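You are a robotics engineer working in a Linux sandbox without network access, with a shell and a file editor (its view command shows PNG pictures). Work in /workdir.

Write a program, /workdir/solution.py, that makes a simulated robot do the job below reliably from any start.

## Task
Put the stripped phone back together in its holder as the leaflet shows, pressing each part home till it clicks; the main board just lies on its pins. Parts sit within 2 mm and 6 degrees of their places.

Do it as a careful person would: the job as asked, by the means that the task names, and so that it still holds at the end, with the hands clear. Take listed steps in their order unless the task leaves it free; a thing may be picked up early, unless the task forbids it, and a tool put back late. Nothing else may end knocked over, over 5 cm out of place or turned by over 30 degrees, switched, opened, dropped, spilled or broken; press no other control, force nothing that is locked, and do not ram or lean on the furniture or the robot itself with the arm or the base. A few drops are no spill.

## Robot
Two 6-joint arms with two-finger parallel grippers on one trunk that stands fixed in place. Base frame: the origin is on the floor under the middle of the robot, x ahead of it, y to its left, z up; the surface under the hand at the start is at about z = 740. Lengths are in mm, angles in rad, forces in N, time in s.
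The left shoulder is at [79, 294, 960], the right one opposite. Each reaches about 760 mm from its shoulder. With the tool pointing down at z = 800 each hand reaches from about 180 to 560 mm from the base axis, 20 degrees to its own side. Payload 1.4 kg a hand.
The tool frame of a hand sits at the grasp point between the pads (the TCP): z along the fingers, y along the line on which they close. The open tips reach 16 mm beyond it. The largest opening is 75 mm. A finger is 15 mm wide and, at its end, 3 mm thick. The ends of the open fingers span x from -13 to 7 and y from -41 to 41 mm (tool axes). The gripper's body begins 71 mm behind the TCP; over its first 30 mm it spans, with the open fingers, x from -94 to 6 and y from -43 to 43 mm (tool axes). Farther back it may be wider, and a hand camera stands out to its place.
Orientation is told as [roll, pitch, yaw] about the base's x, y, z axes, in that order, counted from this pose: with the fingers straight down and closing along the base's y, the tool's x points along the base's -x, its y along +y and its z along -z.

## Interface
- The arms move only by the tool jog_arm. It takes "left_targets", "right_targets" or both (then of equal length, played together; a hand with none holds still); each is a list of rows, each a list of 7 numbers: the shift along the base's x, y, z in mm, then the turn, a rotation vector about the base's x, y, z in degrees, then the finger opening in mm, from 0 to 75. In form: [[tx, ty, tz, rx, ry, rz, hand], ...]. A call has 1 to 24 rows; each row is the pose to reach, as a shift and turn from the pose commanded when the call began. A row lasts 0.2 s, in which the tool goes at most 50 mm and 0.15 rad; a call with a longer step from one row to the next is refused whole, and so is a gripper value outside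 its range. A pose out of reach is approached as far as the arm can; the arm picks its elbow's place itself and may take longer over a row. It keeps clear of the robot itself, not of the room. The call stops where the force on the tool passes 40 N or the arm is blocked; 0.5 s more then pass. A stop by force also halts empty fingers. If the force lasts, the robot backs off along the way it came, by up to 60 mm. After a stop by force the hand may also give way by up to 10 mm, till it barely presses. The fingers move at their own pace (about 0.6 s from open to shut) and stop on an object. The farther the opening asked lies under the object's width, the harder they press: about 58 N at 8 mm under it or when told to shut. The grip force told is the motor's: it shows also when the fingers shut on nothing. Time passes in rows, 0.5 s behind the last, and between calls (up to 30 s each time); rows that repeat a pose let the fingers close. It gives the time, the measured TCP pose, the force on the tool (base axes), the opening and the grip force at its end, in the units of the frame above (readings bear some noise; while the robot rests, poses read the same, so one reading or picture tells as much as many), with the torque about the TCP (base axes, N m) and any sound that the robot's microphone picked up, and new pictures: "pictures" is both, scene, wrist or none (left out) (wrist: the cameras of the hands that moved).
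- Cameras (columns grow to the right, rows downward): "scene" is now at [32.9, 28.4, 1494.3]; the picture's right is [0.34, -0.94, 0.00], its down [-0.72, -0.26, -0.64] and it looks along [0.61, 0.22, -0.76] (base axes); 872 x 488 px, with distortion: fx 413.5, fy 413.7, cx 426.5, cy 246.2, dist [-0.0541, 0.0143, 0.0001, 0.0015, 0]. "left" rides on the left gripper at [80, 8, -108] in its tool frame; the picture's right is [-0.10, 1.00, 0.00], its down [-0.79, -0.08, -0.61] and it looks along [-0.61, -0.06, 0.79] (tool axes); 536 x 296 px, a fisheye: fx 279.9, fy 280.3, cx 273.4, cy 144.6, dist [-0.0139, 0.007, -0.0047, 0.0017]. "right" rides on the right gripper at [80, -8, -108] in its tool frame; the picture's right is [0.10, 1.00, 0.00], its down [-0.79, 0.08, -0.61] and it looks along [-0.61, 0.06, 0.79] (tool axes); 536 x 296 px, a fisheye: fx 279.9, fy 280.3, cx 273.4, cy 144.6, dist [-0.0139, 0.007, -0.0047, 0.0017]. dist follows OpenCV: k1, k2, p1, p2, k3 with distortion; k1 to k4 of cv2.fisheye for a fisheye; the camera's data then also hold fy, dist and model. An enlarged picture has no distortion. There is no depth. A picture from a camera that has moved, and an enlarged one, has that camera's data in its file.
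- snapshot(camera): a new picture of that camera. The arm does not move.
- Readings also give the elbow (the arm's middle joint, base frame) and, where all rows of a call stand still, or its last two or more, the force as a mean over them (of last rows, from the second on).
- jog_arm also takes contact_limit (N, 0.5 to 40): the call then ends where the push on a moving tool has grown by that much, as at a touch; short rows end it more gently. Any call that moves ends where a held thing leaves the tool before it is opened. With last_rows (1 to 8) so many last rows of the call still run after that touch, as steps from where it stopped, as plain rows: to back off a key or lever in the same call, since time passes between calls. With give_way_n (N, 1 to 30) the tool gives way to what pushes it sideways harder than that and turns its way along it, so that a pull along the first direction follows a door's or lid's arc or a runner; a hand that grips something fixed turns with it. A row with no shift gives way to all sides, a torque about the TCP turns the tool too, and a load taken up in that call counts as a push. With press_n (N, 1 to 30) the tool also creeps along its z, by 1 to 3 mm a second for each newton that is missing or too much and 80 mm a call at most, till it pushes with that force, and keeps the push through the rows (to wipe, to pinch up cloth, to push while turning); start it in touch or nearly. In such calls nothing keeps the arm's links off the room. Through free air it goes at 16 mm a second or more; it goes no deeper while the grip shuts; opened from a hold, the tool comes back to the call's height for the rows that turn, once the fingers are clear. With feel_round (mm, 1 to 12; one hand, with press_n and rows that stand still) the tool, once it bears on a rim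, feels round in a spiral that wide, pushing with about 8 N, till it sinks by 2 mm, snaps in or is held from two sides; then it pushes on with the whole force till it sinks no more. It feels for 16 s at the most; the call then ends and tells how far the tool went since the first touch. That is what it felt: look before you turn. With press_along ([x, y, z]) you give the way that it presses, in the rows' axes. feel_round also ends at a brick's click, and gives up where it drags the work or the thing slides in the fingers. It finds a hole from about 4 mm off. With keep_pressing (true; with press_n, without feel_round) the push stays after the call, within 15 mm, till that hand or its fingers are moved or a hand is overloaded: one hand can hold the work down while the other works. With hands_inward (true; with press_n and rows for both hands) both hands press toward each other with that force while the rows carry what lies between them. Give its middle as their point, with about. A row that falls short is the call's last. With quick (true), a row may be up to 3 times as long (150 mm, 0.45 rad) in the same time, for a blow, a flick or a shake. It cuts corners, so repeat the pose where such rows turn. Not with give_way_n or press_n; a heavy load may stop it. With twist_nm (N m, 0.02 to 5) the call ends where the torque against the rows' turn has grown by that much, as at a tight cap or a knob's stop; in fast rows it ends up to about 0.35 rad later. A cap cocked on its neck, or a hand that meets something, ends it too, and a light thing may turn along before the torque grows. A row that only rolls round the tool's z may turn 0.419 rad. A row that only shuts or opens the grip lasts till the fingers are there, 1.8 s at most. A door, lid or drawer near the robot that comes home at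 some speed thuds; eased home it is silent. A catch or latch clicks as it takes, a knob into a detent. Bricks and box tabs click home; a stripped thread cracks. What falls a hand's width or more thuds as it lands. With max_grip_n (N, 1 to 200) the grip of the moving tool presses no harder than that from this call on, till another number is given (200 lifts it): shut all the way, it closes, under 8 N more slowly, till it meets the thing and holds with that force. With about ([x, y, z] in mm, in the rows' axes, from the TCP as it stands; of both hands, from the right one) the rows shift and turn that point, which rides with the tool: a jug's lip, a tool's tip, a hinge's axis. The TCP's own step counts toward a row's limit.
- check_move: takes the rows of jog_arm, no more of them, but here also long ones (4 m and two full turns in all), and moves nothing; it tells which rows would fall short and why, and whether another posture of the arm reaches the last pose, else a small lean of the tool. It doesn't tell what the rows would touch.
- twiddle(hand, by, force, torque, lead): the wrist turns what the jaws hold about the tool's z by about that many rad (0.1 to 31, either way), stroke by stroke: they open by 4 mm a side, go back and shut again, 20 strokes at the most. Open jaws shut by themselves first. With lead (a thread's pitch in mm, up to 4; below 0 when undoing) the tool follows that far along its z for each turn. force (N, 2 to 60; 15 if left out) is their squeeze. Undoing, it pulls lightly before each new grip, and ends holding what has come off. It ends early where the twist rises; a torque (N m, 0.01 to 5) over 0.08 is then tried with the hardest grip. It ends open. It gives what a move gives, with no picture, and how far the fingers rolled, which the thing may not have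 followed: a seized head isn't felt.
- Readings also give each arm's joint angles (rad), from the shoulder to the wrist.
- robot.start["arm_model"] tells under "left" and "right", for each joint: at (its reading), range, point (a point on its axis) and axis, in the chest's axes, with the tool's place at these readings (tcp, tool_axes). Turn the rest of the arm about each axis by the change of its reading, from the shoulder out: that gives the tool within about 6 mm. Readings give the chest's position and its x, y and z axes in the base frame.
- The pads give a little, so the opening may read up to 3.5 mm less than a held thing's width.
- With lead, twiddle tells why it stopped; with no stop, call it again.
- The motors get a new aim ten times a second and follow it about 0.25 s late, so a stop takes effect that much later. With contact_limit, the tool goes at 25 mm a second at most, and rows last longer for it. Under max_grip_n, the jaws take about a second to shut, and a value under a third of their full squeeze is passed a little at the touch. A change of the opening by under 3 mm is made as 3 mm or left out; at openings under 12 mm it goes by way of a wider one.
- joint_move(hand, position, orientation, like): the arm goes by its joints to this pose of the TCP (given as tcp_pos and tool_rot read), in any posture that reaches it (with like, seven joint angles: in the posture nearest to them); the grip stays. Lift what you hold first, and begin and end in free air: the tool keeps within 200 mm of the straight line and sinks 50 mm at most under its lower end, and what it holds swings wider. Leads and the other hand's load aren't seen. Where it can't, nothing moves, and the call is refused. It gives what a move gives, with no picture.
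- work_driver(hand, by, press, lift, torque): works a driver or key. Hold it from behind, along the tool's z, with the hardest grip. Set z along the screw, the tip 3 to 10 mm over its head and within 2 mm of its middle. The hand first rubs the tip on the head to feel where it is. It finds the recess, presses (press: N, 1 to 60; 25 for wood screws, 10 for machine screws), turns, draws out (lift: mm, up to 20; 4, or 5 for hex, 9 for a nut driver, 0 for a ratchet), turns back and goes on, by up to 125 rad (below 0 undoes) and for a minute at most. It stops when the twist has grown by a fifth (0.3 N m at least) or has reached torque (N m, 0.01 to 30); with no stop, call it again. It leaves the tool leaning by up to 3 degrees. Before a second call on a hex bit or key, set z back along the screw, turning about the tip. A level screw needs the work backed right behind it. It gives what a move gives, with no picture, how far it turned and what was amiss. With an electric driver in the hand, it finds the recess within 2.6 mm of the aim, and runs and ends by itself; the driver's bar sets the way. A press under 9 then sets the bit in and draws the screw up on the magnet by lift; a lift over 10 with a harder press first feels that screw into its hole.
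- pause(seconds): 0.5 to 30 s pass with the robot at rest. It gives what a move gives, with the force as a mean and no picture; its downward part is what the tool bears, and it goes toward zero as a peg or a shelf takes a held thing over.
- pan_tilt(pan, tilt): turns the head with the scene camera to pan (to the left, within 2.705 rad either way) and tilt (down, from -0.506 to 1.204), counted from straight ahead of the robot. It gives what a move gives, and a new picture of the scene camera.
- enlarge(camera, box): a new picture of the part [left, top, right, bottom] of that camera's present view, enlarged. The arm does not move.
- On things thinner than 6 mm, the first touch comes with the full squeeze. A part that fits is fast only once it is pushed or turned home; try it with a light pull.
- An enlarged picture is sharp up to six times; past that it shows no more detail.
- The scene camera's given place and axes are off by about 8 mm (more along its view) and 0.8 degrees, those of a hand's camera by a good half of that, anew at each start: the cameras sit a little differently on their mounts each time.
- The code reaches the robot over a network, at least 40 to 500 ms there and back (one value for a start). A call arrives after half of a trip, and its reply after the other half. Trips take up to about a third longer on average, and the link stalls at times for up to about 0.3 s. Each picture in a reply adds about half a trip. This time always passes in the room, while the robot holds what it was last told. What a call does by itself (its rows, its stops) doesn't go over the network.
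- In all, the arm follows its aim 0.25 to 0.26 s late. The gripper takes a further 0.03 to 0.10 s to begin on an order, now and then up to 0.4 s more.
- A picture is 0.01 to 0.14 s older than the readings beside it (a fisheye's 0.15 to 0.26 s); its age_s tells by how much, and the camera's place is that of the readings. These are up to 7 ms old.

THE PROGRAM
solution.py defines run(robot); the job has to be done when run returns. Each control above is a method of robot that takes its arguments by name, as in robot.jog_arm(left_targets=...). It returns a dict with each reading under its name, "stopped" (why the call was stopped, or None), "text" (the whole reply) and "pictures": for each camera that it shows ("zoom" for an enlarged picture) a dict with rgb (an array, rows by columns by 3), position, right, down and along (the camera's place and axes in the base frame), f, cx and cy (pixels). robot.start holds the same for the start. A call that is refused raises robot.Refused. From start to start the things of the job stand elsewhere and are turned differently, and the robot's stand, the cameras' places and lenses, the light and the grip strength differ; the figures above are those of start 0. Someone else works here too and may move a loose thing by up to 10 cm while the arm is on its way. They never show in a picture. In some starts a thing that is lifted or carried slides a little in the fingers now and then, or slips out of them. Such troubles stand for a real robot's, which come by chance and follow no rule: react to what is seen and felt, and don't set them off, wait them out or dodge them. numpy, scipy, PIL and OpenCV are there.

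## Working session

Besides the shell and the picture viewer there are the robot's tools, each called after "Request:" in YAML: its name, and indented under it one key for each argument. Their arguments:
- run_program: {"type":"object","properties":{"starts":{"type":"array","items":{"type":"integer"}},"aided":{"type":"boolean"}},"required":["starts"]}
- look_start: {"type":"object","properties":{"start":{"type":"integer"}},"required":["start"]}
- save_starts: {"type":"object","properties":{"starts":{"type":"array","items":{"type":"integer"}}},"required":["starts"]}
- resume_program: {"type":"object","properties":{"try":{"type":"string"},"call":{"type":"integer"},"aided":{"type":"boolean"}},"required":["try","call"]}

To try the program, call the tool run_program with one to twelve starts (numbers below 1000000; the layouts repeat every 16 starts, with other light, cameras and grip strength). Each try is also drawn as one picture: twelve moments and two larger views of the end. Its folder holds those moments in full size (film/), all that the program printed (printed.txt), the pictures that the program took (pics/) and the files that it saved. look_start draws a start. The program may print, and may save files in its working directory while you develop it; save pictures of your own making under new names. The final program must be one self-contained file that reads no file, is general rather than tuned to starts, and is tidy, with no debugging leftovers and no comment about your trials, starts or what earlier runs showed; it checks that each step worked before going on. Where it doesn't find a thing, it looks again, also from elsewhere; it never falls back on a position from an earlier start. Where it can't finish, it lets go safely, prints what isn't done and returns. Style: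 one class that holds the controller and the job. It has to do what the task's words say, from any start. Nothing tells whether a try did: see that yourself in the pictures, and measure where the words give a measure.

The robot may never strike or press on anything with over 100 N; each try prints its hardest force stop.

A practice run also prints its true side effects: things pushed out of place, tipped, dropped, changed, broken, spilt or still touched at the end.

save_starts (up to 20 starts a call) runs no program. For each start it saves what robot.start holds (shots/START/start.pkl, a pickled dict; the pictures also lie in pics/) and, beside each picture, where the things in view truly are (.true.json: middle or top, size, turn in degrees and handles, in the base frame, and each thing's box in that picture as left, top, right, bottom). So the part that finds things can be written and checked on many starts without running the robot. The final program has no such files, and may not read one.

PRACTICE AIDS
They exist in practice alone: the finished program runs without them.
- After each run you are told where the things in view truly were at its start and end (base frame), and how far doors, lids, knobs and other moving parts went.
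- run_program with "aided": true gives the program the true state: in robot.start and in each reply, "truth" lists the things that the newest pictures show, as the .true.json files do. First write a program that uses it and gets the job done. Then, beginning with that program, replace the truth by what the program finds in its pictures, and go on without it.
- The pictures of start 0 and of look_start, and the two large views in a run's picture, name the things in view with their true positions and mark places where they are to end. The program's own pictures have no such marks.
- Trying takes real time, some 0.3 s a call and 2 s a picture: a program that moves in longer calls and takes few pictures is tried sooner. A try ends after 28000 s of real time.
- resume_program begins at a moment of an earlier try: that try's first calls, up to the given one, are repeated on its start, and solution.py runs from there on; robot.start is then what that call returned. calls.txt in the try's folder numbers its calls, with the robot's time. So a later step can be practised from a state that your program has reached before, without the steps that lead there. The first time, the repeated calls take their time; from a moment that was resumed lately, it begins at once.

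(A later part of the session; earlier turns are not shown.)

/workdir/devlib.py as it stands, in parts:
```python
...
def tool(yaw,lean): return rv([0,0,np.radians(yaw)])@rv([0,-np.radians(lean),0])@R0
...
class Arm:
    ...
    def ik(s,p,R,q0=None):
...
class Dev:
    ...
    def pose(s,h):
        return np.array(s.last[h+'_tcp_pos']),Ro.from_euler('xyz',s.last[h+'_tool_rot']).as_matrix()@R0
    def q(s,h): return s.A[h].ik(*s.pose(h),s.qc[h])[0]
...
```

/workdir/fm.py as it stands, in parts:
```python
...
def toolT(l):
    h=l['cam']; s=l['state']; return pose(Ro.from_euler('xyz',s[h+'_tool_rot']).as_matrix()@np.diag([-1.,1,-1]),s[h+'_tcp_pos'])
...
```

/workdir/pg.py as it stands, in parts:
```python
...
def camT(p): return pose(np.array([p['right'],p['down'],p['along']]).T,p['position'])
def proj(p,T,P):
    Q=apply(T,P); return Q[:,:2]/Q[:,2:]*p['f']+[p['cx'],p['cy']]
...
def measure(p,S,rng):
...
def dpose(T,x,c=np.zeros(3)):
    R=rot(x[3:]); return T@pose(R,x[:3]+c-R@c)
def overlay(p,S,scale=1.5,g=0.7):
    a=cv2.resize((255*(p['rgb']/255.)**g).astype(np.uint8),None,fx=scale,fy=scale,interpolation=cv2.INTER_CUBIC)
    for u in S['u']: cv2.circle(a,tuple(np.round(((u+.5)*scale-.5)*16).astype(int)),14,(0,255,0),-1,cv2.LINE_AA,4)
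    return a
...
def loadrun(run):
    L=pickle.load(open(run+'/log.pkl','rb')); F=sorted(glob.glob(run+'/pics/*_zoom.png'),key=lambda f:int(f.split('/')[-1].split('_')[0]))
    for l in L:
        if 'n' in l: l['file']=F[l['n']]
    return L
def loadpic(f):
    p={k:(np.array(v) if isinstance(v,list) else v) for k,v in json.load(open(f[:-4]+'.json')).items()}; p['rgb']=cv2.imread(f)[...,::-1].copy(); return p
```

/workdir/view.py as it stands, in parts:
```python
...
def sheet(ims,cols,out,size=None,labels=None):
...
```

View /workdir/pics/v.png

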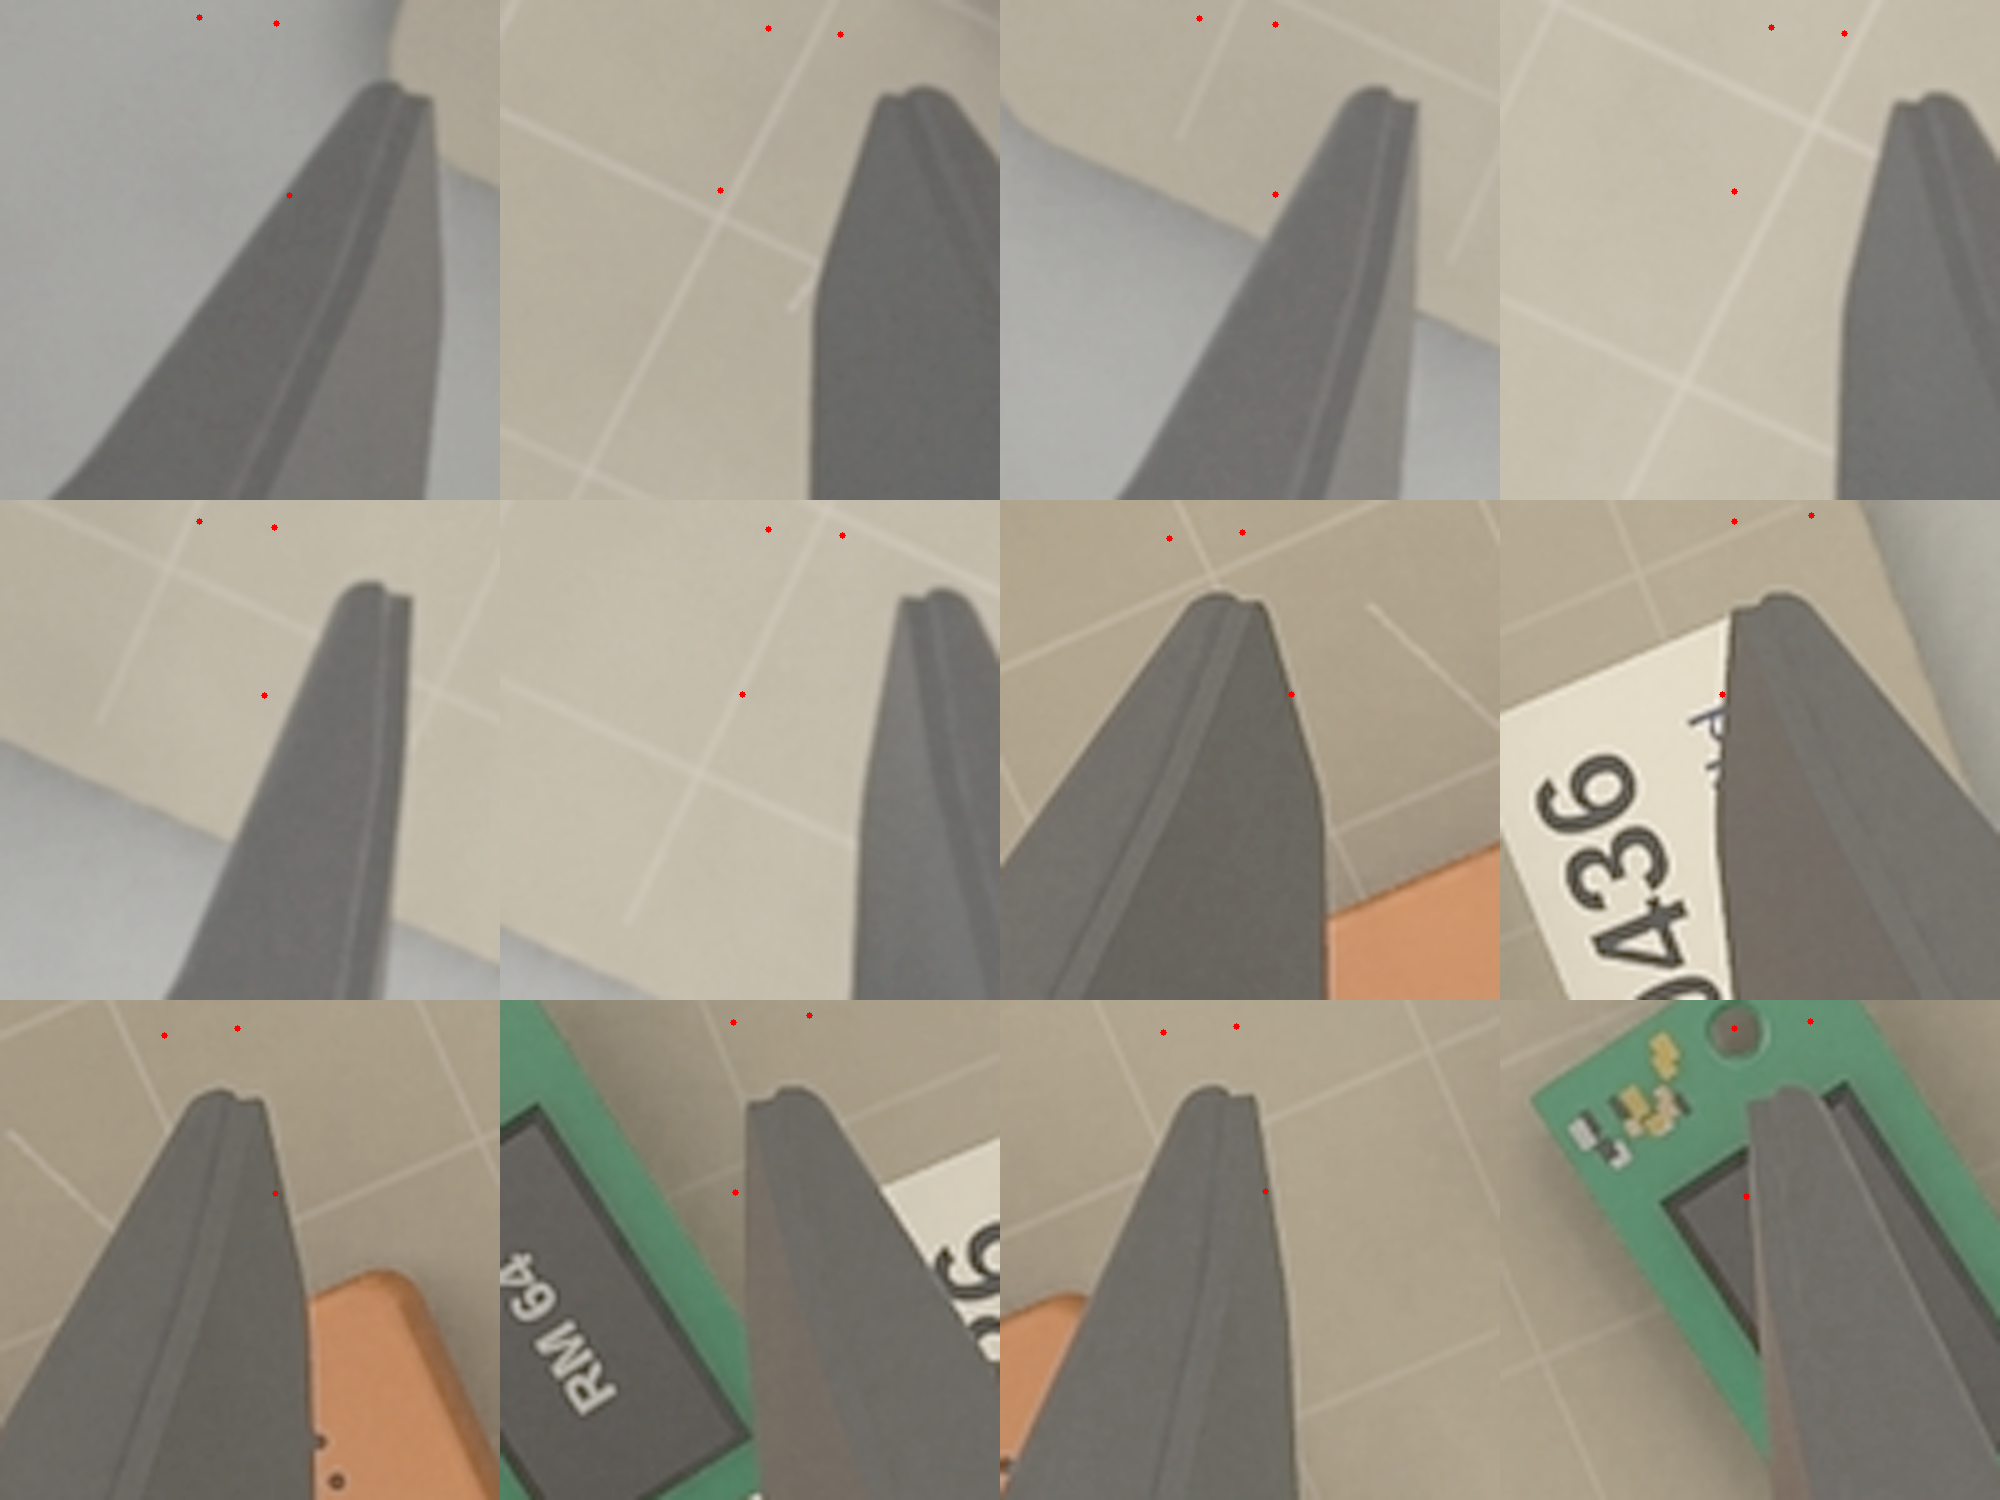

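```bash
cd /workdir && cat > fg.py <<'EOF'
from fm5 import *
def line(v): return np.array(v).reshape(-1,3)
# segments: outer edge, crown, end face, back edge
v0=np.array([7,9,-6, 7,3.2,15,  7,2.4,16.3, 7,1.4,16.3,  6.5,0,15.6, -2,0,15.6,  -4,0,14.3, -40,0,-19.])
def pts(v,op):
    S=line(v).reshape(-1,2,3); P=[];D=[]
    for sg in(-1,1):
        for (a,b),n in zip(S,[14,3,10,16]):
            t=np.linspace(.08,.92,n)[:,None]; m=np.array([1,sg,1]); P.append((a+(b-a)*t+[0,op/2,0])*m); D.append(np.tile((b-a)*m*sg,(n,1)))
    return np.vstack(P),np.vstack(D)
def meas(p,T,v,rng):
    P,D=pts(v,p['op']); u=proj(p,T,P); d=proj(p,T,P+D*.01)-u; d/=np.linalg.norm(d,axis=1)[:,None]; N=d[:,::-1]*[-1,1]
    S=dict(u=u,N=N,m0=np.array(['dark']*len(u)),m1=np.array(['mat']*len(u))); o,ok,b=measure(p,S,rng)
    ok&=(u>6).all(1)&(u<530).all(1); return u+o[:,None]*N,N,ok,b
if __name__=='__main__':
    G=[]
    for s in range(5):
        L=[l for l in loadrun(f'runs/009_start{s}') if l['tag']=='fing']
        for k in(0,3):
            ps=[]
            for l in L[k:k+3]: p=loadpic(l['file']); p['op']=l['state'][l['cam']+'_opening']; ps.append(p)
            T=inv(camT(p))@toolT(l); best=None
            img=[cv2.GaussianBlur(np.log(p['rgb'].mean(2).astype(np.float32)+10),(0,0),1.5) for p in ps]
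            for dx in np.arange(-9,9.1,1):
              for dy in np.arange(-12,9.1,1):
                for dz in (-8,-4,0,4,8):
                    T2=pose(t=[dx,dy,dz])@T; sc=0
                    for p,im in zip(ps,img):
                        P,D=pts(v0,p['op']); u=proj(p,T2,P); d=proj(p,T2,P+D*.01)-u; d/=np.linalg.norm(d,axis=1)[:,None]; N=d[:,::-1]*[-1,1]
                        f=lambda u:im[np.clip(u[:,1].astype(int),0,535),np.clip(u[:,0].astype(int),0,535)]
                        sc+=np.clip(f(u+4*N)-f(u-4*N),-.5,.5).mean()
                    if best is None or sc>best[0]: best=(sc,T2)
            G.append([ps,T,best[1]]); print(best[0],(best[1]-T)[:3,3])
    v=v0.copy(); sd=np.array([3,3,.01,3,1,1, .3,.3,1,.3,.3,1, 2,.2,1,2,.2,1, .01,.2,2,.01,.3,3])
    for rng in (10,6,4,3,3):
        Ms=[[meas(p,g[2],v,rng) for p in g[0]] for g in G]
        def res(x):
            vv=v0+x[:24]*sd; r=[x[:24]]
            for k,(g,M) in enumerate(zip(G,Ms)):
                T=dpose(g[2],x[24+6*k:][:6]*[1,1,1,.01,.01,.01]); E=inv(g[1])@T; C=inv(T)[:3,3]-inv(g[1])[:3,3]
                r.append(np.r_[C/3,Ro.from_matrix(E[:3,:3]).as_rotvec()/.006])
                for p,(u,N,ok,b) in zip(g[0],M):
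                    e=((proj(p,T,pts(vv,p['op'])[0])-u)*N).sum(1)[ok]/.5; r.append(np.sign(e)*np.sqrt(2*np.log1p(e*e/2)))
            return np.concatenate(r)
        R=least_squares(res,np.r_[(v-v0)/sd,np.zeros(60)],max_nfev=8); x=R.x; v=v0+x[:24]*sd
        for k,g in enumerate(G): g[2]=dpose(g[2],x[24+6*k:][:6]*[1,1,1,.01,.01,.01])
        print(rng,np.median(np.abs(R.fun))*.5)
    print(line(v))
    for g in G: print(inv(g[2])[:3,3],inv(g[2])[:3,3]-inv(g[1])[:3,3],Ro.from_matrix((inv(g[1])@g[2])[:3,:3]).as_rotvec()*1e3)
    sheet([overlay(p,dict(u=proj(p,g[2],pts(v,p['op'])[0])),1.2) for g in G[2:4] for p in g[0]],3,'pics/v.png')
EOF
time python3 fg.py
```

```text
0.7656306 [4. 8. 0.]
1.1046702 [6. 3. 4.]
0.8234935 [-1.  5. -4.]
1.1050457 [6. 1. 4.]
0.8623814 [-1.  4.  0.]
1.0792985 [ 2.  3. -8.]
0.84370697 [1. 3. 0.]
1.0412083 [0. 3. 8.]
0.87339866 [5. 4. 4.]
1.1248794 [-2. -2.  4.]
10 0.23741948316523254
6 0.2186889319919365
4 0.2070037509362798
3 0.20227984125632906
3 0.20534017286837136
[[  6.64   6.79  -6.  ]
 [  6.65   3.09  14.99]
 [  6.89   2.39  15.8 ]
 [  6.87   1.4   15.93]
 [  6.5    0.08  16.12]
 [ -2.03   0.06  16.17]
 [ -4.    -0.52  16.12]
 [-40.     1.51 -23.02]]
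[  84.53    4.36 -103.23] [ 5.77 -3.15  4.92] [-0.54 -0.91  4.7 ]
[  83.16  -12.43 -108.04] [ 3.19 -5.5  -0.72] [-0.54  4.34 -3.79]
[  78.67    9.15 -101.37] [-0.24  1.51  6.4 ] [-5.39 -4.17  1.99]
[  81.41  -13.61 -109.98] [ 1.23 -6.4  -2.81] [ 4.48 -5.91 -9.06]
[  80.83    9.84 -106.37] [1.85 1.5  1.25] [ 5.66 -2.16 -3.72]
[ 76.49  -8.94 -99.42] [-3.6  -1.44  7.56] [-2.82 -0.99  1.85]
[  81.28    6.95 -108.58] [ 2.31 -1.37 -0.43] [ 2.02 -3.91 11.1 ]
[  86.29   -9.6  -116.84] [  7.31  -2.29 -11.7 ] [6.72 2.99 9.41]
[  83.95    4.16 -108.38] [ 4.56 -4.61 -0.85] [ 1.15 -0.66 -1.77]
[  80.31   -6.41 -112.12] [-0.03  1.82 -5.17] [ 0.26 -1.51 -4.03]
real	0m33.583s
user	0m37.442s
sys	0m0.117s
```

View /workdir/pics/v.png

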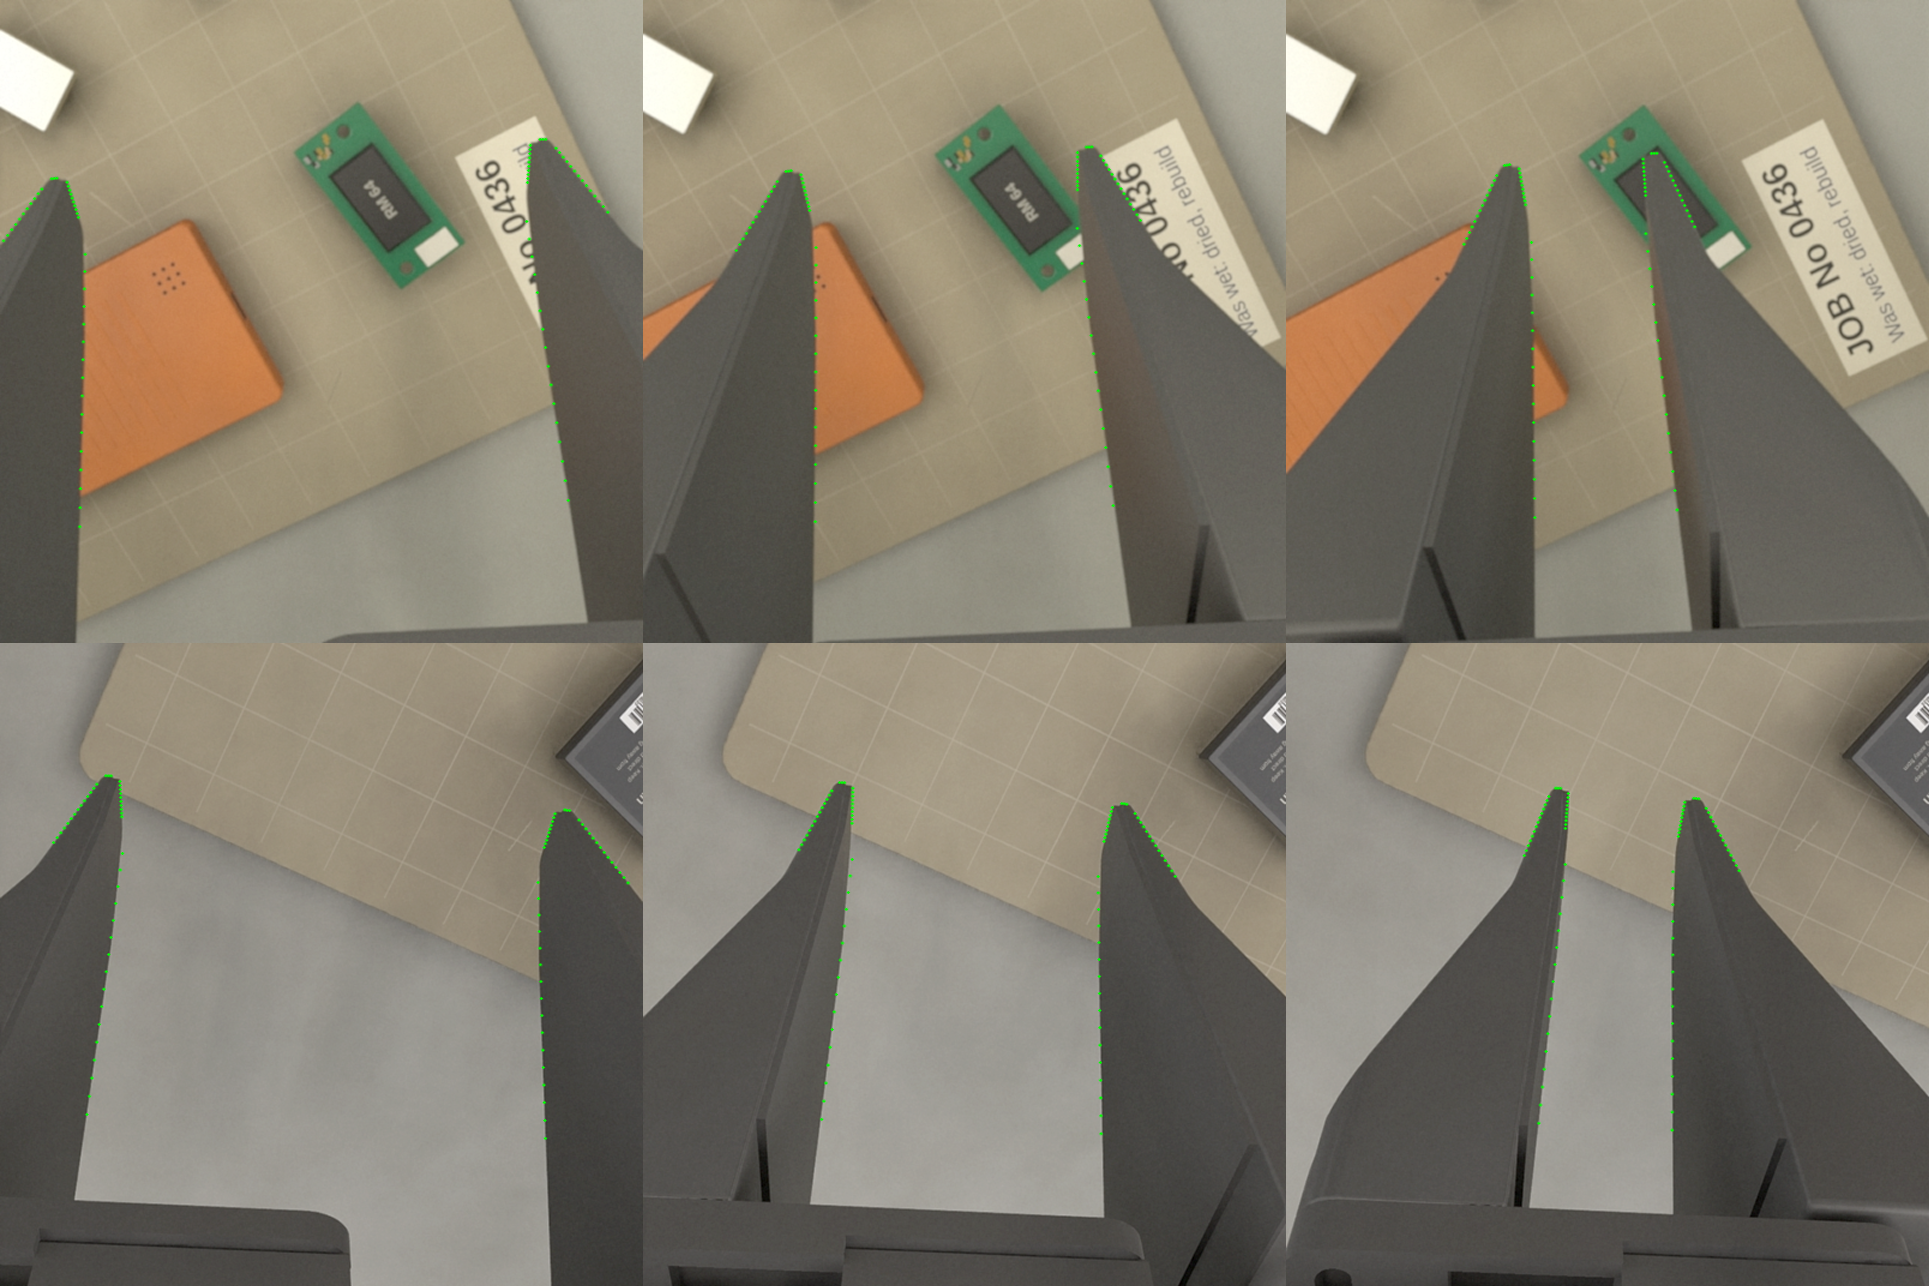

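```bash
cd /workdir && python3 - <<'EOF'
import re
s=open('fg.py').read()
s=s.replace("v0=np.array([7,9,-6, 7,3.2,15,  7,2.4,16.3, 7,1.4,16.3,  6.5,0,15.6, -2,0,15.6,  -4,0,14.3, -40,0,-19.])","v0=np.array([6.6,6.8,-6, 6.6,3.1,15,  6.9,2.4,15.8, 6.9,1.4,15.9,  6.5,0,16, 1,0,16, 1,0,16, -3,0,16, -3,0,16, -6,0,14, -6,0,14, -12,0,7, -12,0,7, -22,0,-4, -22,0,-4, -40,0,-23.])")
s=s.replace("[14,3,10,16]","[14,3,6,5,5,6,6,8]").replace("sd=np.array([3,3,.01,3,1,1, .3,.3,1,.3,.3,1, 2,.2,1,2,.2,1, .01,.2,2,.01,.3,3])","sd=np.array([3,3,.01,3,1,1, .3,.3,1,.3,.3,1, 1,.1,.01]+[.01,.1,2]*11)").replace("24","48")
open('fg2.py','w').write(s)
EOF
python3 fg2.py | tail -32
```

```text
1.3754067 [-1. -3.  4.]
10 0.17355951355560031
6 0.15770666819436252
4 0.155571812593695
3 0.1491349330210448
3 0.1490314344562128
[[  5.74   6.8   -6.  ]
 [  5.79   3.08  14.99]
 [  6.31   2.28  15.23]
 [  6.46   1.31  15.32]
 [  6.38   0.1   16.  ]
 [  1.     0.05  16.18]
 [  1.     0.06  16.1 ]
 [ -3.     0.07  16.18]
 [ -3.     0.07  16.32]
 [ -6.     0.06  15.52]
 [ -6.     0.04  15.12]
 [-12.     0.06   8.59]
 [-12.    -0.     8.63]
 [-22.     0.25  -2.46]
 [-22.     0.36  -2.23]
 [-40.     1.51 -22.49]]
[  83.66    4.39 -103.21] [ 4.9  -3.13  4.94] [-0.62 -0.81  4.55]
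[  82.16  -12.52 -108.08] [ 2.19 -5.58 -0.76] [-0.23  3.46 -3.3 ]
[  77.8     9.21 -101.29] [-1.11  1.57  6.48] [-5.78 -3.8   1.76]
[  80.48  -13.75 -110.  ] [ 0.3  -6.54 -2.82] [ 5.26 -6.26 -8.45]
[  79.8     9.94 -106.38] [0.83 1.6  1.24] [ 5.16 -3.12 -4.27]
[ 75.58  -9.   -99.42] [-4.51 -1.5   7.56] [-2.44 -1.22  2.16]
[  80.33    6.95 -108.61] [ 1.36 -1.37 -0.46] [ 1.92 -4.5  11.16]
[  85.3    -9.69 -116.88] [  6.32  -2.38 -11.75] [7.22 2.14 9.84]
[  83.01    4.28 -108.33] [ 3.62 -4.49 -0.8 ] [ 0.44 -0.88 -2.18]
[  79.28   -6.43 -112.21] [-1.06  1.8  -5.26] [ 0.34 -2.82 -3.88]
```

```bash
cd /workdir && cat > reach.py <<'EOF'
from devlib import *
st=pickle.load(open('shots/0/start.pkl','rb')); A={h:Arm(st['arm_model'][h]) for h in('left','right')}
def tip(R):
    P=np.array([[6.5,0,16],[-3,0,16.]]); return P[np.argmin((P@R.T)[:,2])]
def row(h,x,y,z,yaw,leans):
    out=''
    for l in leans:
        R=tool(yaw,l); q,e=A[h].ik(np.array([x,y,z])-R@tip(R),R,np.array([.3*(1 if h=='right' else -1),.8,1.3,.8,1.57,np.radians(-yaw)*.9]))
        out+=f' | {l:3d}: '+(f'q2 {q[2]:.2f} q3 {q[3]:.2f} q5 {q[5]:+.2f}' if e<.5 else f'   --- {e:5.1f}          ')
    return out
pick=dict(board=(464,155,-80),shield=(535,80,-58),camera=(595,80,-108),ear=(600,-130,-78),port=(540,-133,-160),spk=(480,-130,-65),motor=(475,80,-90),bat=(560,-210,-106),cover=(578,165,-90))
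seat=dict(board=(0,28.5),shield=(0,28.5),camera=(-15,51.4),ear=(13,54),port=(0,-52),spk=(17.5,-51),motor=(-17.5,-52),bat=(0,-13),cover=(0,0))
for dy in(0,-50):
  for n,(x,y,a) in pick.items():
    h='left' if y>0 else 'right'; s=1 if y>0 else -1; X,Y=seat[n]
    if dy and s<0: continue
    for yaw,ls in ((90*s,(-15,-22,-28,-34)),(0,(10,20,30,40))):
        print(f'{n:7s}{h[0]} {yaw:4d} pick ',row(h,x,y+dy,775,yaw+a+90,ls)); print(f'{"":13s} place',row(h,530+Y,-25-X+dy,800,yaw,ls))
EOF
python3 reach.py
```

```text
board  l   90 pick   | -15: q2 1.78 q3 0.60 q5 +1.91 | -22: q2 1.83 q3 0.52 q5 +1.87 | -28: q2 1.86 q3 0.45 q5 +1.84 | -34: q2 1.89 q3 0.39 q5 +1.82
              place  | -15:    ---  13.8           | -22: q2 0.24 q3 1.30 q5 +2.01 | -28: q2 0.63 q3 1.04 q5 +2.00 | -34:    --- 313.2          
board  l    0 pick   |  10: q2 1.48 q3 0.73 q5 +0.49 |  20: q2 1.72 q3 0.46 q5 +0.51 |  30: q2 1.93 q3 0.20 q5 +0.52 |  40: q2 2.12 q3 -0.08 q5 +0.51
              place  |  10:    ---  63.2           |  20:    ---  31.3           |  30: q2 0.48 q3 0.95 q5 +0.56 |  40: q2 1.04 q3 0.49 q5 +0.54
shield l   90 pick   | -15:    --- 345.1           | -22:    --- 346.5           | -28:    --- 346.4           | -34:    --- 344.8          
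              place  | -15:    ---  13.8           | -22: q2 0.24 q3 1.30 q5 +2.01 | -28: q2 0.63 q3 1.04 q5 +2.00 | -34:    --- 313.2          
shield l    0 pick   |  10: q2 0.50 q3 1.25 q5 +0.96 |  20: q2 0.91 q3 0.96 q5 +0.99 |  30: q2 1.14 q3 0.75 q5 +1.01 |  40: q2 1.31 q3 0.56 q5 +1.02
              place  |  10:    ---  63.2           |  20:    ---  31.3           |  30: q2 0.48 q3 0.95 q5 +0.56 |  40: q2 1.04 q3 0.49 q5 +0.54
camera l   90 pick   | -15:    ---  35.9           | -22:    ---  43.6           | -28:    ---  46.1           | -34:    ---  47.8          
              place  | -15:    ---  26.7           | -22:    ---  15.2           | -28:    ---   7.2           | -34: q2 0.17 q3 1.23 q5 +1.95
camera l    0 pick   |  10:    ---  46.7           |  20:    ---   7.1           |  30: q2 1.01 q3 0.54 q5 +0.07 |  40: q2 1.38 q3 0.15 q5 +0.07
              place  |  10:    ---  56.7           |  20:    ---  40.2           |  30:    ---   8.4           |  40: q2 0.95 q3 0.52 q5 +0.49
ear    r  -90 pick   | -15:    ---  29.2           | -22:    ---  30.9           | -28:    ---  33.1           | -34:    ---  36.2          
              place  | -15:    ---  15.2           | -22:    ---   7.2           | -28: q2 0.37 q3 1.24 q5 +1.87 | -34: q2 0.58 q3 1.08 q5 +1.85
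ear    r    0 pick   |  10:    ---  36.5           |  20: q2 0.52 q3 0.98 q5 +0.09 |  30: q2 1.13 q3 0.49 q5 +0.09 |  40: q2 1.46 q3 0.11 q5 +0.08
              place  |  10:    ---  56.4           |  20:    ---  21.1           |  30: q2 0.77 q3 0.77 q5 +0.44 |  40: q2 1.19 q3 0.38 q5 +0.42
port   r  -90 pick   | -15:    --- 210.9           | -22:    --- 210.9           | -28:    --- 211.0           | -34:    --- 211.2          
              place  | -15: q2 1.36 q3 0.83 q5 +2.01 | -22: q2 1.45 q3 0.72 q5 +1.98 | -28: q2 1.51 q3 0.63 q5 +1.96 | -34: q2 1.57 q3 0.54 q5 +1.95
port   r    0 pick   |  10: q2 0.83 q3 1.18 q5 +1.52 |  20: q2 0.82 q3 1.20 q5 +1.59 |  30: q2 0.77 q3 1.25 q5 +1.66 |  40: q2 0.65 q3 1.36 q5 +1.75
              place  |  10: q2 0.82 q3 1.09 q5 +0.56 |  20: q2 1.20 q3 0.76 q5 +0.57 |  30: q2 1.48 q3 0.48 q5 +0.57 |  40: q2 1.71 q3 0.19 q5 +0.56
spk    r  -90 pick   | -15: q2 1.24 q3 1.00 q5 +1.32 | -22: q2 1.18 q3 1.05 q5 +1.27 | -28: q2 1.11 q3 1.11 q5 +1.22 | -34: q2 1.03 q3 1.18 q5 +1.17
              place  | -15: q2 1.40 q3 0.82 q5 +1.97 | -22: q2 1.48 q3 0.72 q5 +1.94 | -28: q2 1.53 q3 0.64 q5 +1.92 | -34: q2 1.58 q3 0.56 q5 +1.91
spk    r    0 pick   |  10: q2 1.30 q3 0.78 q5 -0.05 |  20: q2 1.61 q3 0.46 q5 -0.05 |  30: q2 1.87 q3 0.15 q5 -0.05 |  40: q2 2.09 q3 -0.18 q5 -0.05
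              place  |  10: q2 0.92 q3 1.04 q5 +0.53 |  20: q2 1.28 q3 0.72 q5 +0.54 |  30: q2 1.55 q3 0.44 q5 +0.54 |  40: q2 1.77 q3 0.15 q5 +0.52
motor  l   90 pick   | -15: q2 1.53 q3 0.72 q5 +1.89 | -22: q2 1.58 q3 0.64 q5 +1.86 | -28: q2 1.62 q3 0.58 q5 +1.83 | -34: q2 1.65 q3 0.52 q5 +1.81
              place  | -15:    ---   2.4           | -22: q2 1.37 q3 0.73 q5 +2.05 | -28: q2 1.45 q3 0.63 q5 +2.04 | -34: q2 1.51 q3 0.52 q5 +2.03
motor  l    0 pick   |  10: q2 1.18 q3 0.86 q5 +0.46 |  20: q2 1.48 q3 0.56 q5 +0.48 |  30: q2 1.72 q3 0.28 q5 +0.48 |  40: q2 1.93 q3 -0.01 q5 +0.46
              place  |  10: q2 0.46 q3 1.28 q5 +0.61 |  20: q2 1.03 q3 0.86 q5 +0.62 |  30: q2 1.33 q3 0.56 q5 +0.62 |  40: q2 1.57 q3 0.28 q5 +0.61
bat    r  -90 pick   | -15: q2 1.24 q3 0.86 q5 +1.87 | -22: q2 1.30 q3 0.78 q5 +1.84 | -28: q2 1.34 q3 0.72 q5 +1.82 | -34: q2 1.38 q3 0.66 q5 +1.80
              place  | -15: q2 1.06 q3 0.98 q5 +1.97 | -22: q2 1.17 q3 0.86 q5 +1.95 | -28: q2 1.24 q3 0.77 q5 +1.93 | -34: q2 1.30 q3 0.68 q5 +1.92
bat    r    0 pick   |  10: q2 0.77 q3 1.06 q5 +0.44 |  20: q2 1.20 q3 0.69 q5 +0.45 |  30: q2 1.50 q3 0.37 q5 +0.44 |  40: q2 1.74 q3 0.06 q5 +0.43
              place  |  10:    ---  11.6           |  20: q2 0.89 q3 0.90 q5 +0.53 |  30: q2 1.26 q3 0.56 q5 +0.53 |  40: q2 1.53 q3 0.25 q5 +0.51
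cover  l   90 pick   | -15:    --- 281.0           | -22:    --- 267.9           | -28:    --- 254.5           | -34:    --- 239.2          
              place  | -15:    --- 328.2           | -22:    --- 320.5           | -28:    --- 312.2           | -34: q2 1.09 q3 0.73 q5 +2.02
cover  l    0 pick   |  10:    ---   9.6           |  20: q2 0.97 q3 0.77 q5 +0.25 |  30: q2 1.35 q3 0.40 q5 +0.24 |  40: q2 1.63 q3 0.05 q5 +0.23
              place  |  10:    ---  43.1           |  20:    ---  11.5           |  30: q2 0.87 q3 0.76 q5 +0.59 |  40: q2 1.23 q3 0.42 q5 +0.57
board  l   90 pick   | -15: q2 1.73 q3 0.59 q5 +2.03 | -22: q2 1.80 q3 0.48 q5 +2.00 | -28: q2 1.85 q3 0.39 q5 +1.98 | -34: q2 1.89 q3 0.31 q5 +1.97
              place  | -15:    ---  36.6           | -22:    ---  22.5           | -28:    ---  11.8           | -34:    ---   7.3          
board  l    0 pick   |  10: q2 1.35 q3 0.79 q5 +0.59 |  20: q2 1.59 q3 0.54 q5 +0.61 |  30: q2 1.80 q3 0.29 q5 +0.62 |  40: q2 1.98 q3 0.03 q5 +0.61
              place  |  10:    ---  88.5           |  20:    ---  56.8           |  30:    ---  24.2           |  40: q2 0.57 q3 0.75 q5 +0.60
shield l   90 pick   | -15:    --- 326.0           | -22:    --- 326.8           | -28:    --- 326.2           | -34:    --- 324.3          
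              place  | -15:    ---  36.6           | -22:    ---  22.5           | -28:    ---  11.8           | -34:    ---   7.3          
shield l    0 pick   |  10:    ---  15.5           |  20: q2 0.46 q3 1.20 q5 +1.07 |  30: q2 0.83 q3 0.94 q5 +1.10 |  40: q2 1.03 q3 0.76 q5 +1.11
              place  |  10:    ---  88.5           |  20:    ---  56.8           |  30:    ---  24.2           |  40: q2 0.57 q3 0.75 q5 +0.60
camera l   90 pick   | -15:    ---  50.6           | -22:    ---  50.9           | -28:    ---  52.6           | -34:    ---  54.0          
              place  | -15:    ---  44.8           | -22:    ---  30.6           | -28:    ---  20.0           | -34:    ---  13.1          
camera l    0 pick   |  10:    ---  63.2           |  20:    ---  25.6           |  30: q2 0.75 q3 0.68 q5 +0.14 |  40: q2 1.21 q3 0.24 q5 +0.14
              place  |  10:    ---  94.9           |  20:    ---  62.9           |  30:    ---  32.5           |  40: q2 0.33 q3 0.85 q5 +0.56
motor  l   90 pick   | -15: q2 1.42 q3 0.74 q5 +2.00 | -22: q2 1.50 q3 0.64 q5 +1.97 | -28: q2 1.55 q3 0.55 q5 +1.96 | -34: q2 1.60 q3 0.47 q5 +1.94
              place  | -15:    ---  20.8           | -22:    ---  17.6           | -28:    ---  16.3           | -34:    ---  16.4          
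motor  l    0 pick   |  10: q2 0.93 q3 0.99 q5 +0.55 |  20: q2 1.28 q3 0.67 q5 +0.57 |  30: q2 1.55 q3 0.38 q5 +0.57 |  40: q2 1.76 q3 0.10 q5 +0.55
              place  |  10:    ---  25.0           |  20: q2 0.57 q3 1.09 q5 +0.69 |  30: q2 1.04 q3 0.72 q5 +0.70 |  40: q2 1.32 q3 0.43 q5 +0.68
cover  l   90 pick   | -15:    --- 290.4           | -22: q2 0.72 q3 1.11 q5 +1.73 | -28:    --- 265.8           | -34:    --- 251.6          
              place  | -15:    ---  21.2           | -22:    ---  42.6           | -28:    ---  12.1           | -34:    ---  12.6          
cover  l    0 pick   |  10:    ---  21.4           |  20: q2 0.78 q3 0.87 q5 +0.33 |  30: q2 1.22 q3 0.47 q5 +0.33 |  40: q2 1.52 q3 0.13 q5 +0.31
              place  |  10:    ---  63.9           |  20:    ---  38.3           |  30:    ---   7.2           |  40: q2 0.88 q3 0.61 q5 +0.63
```

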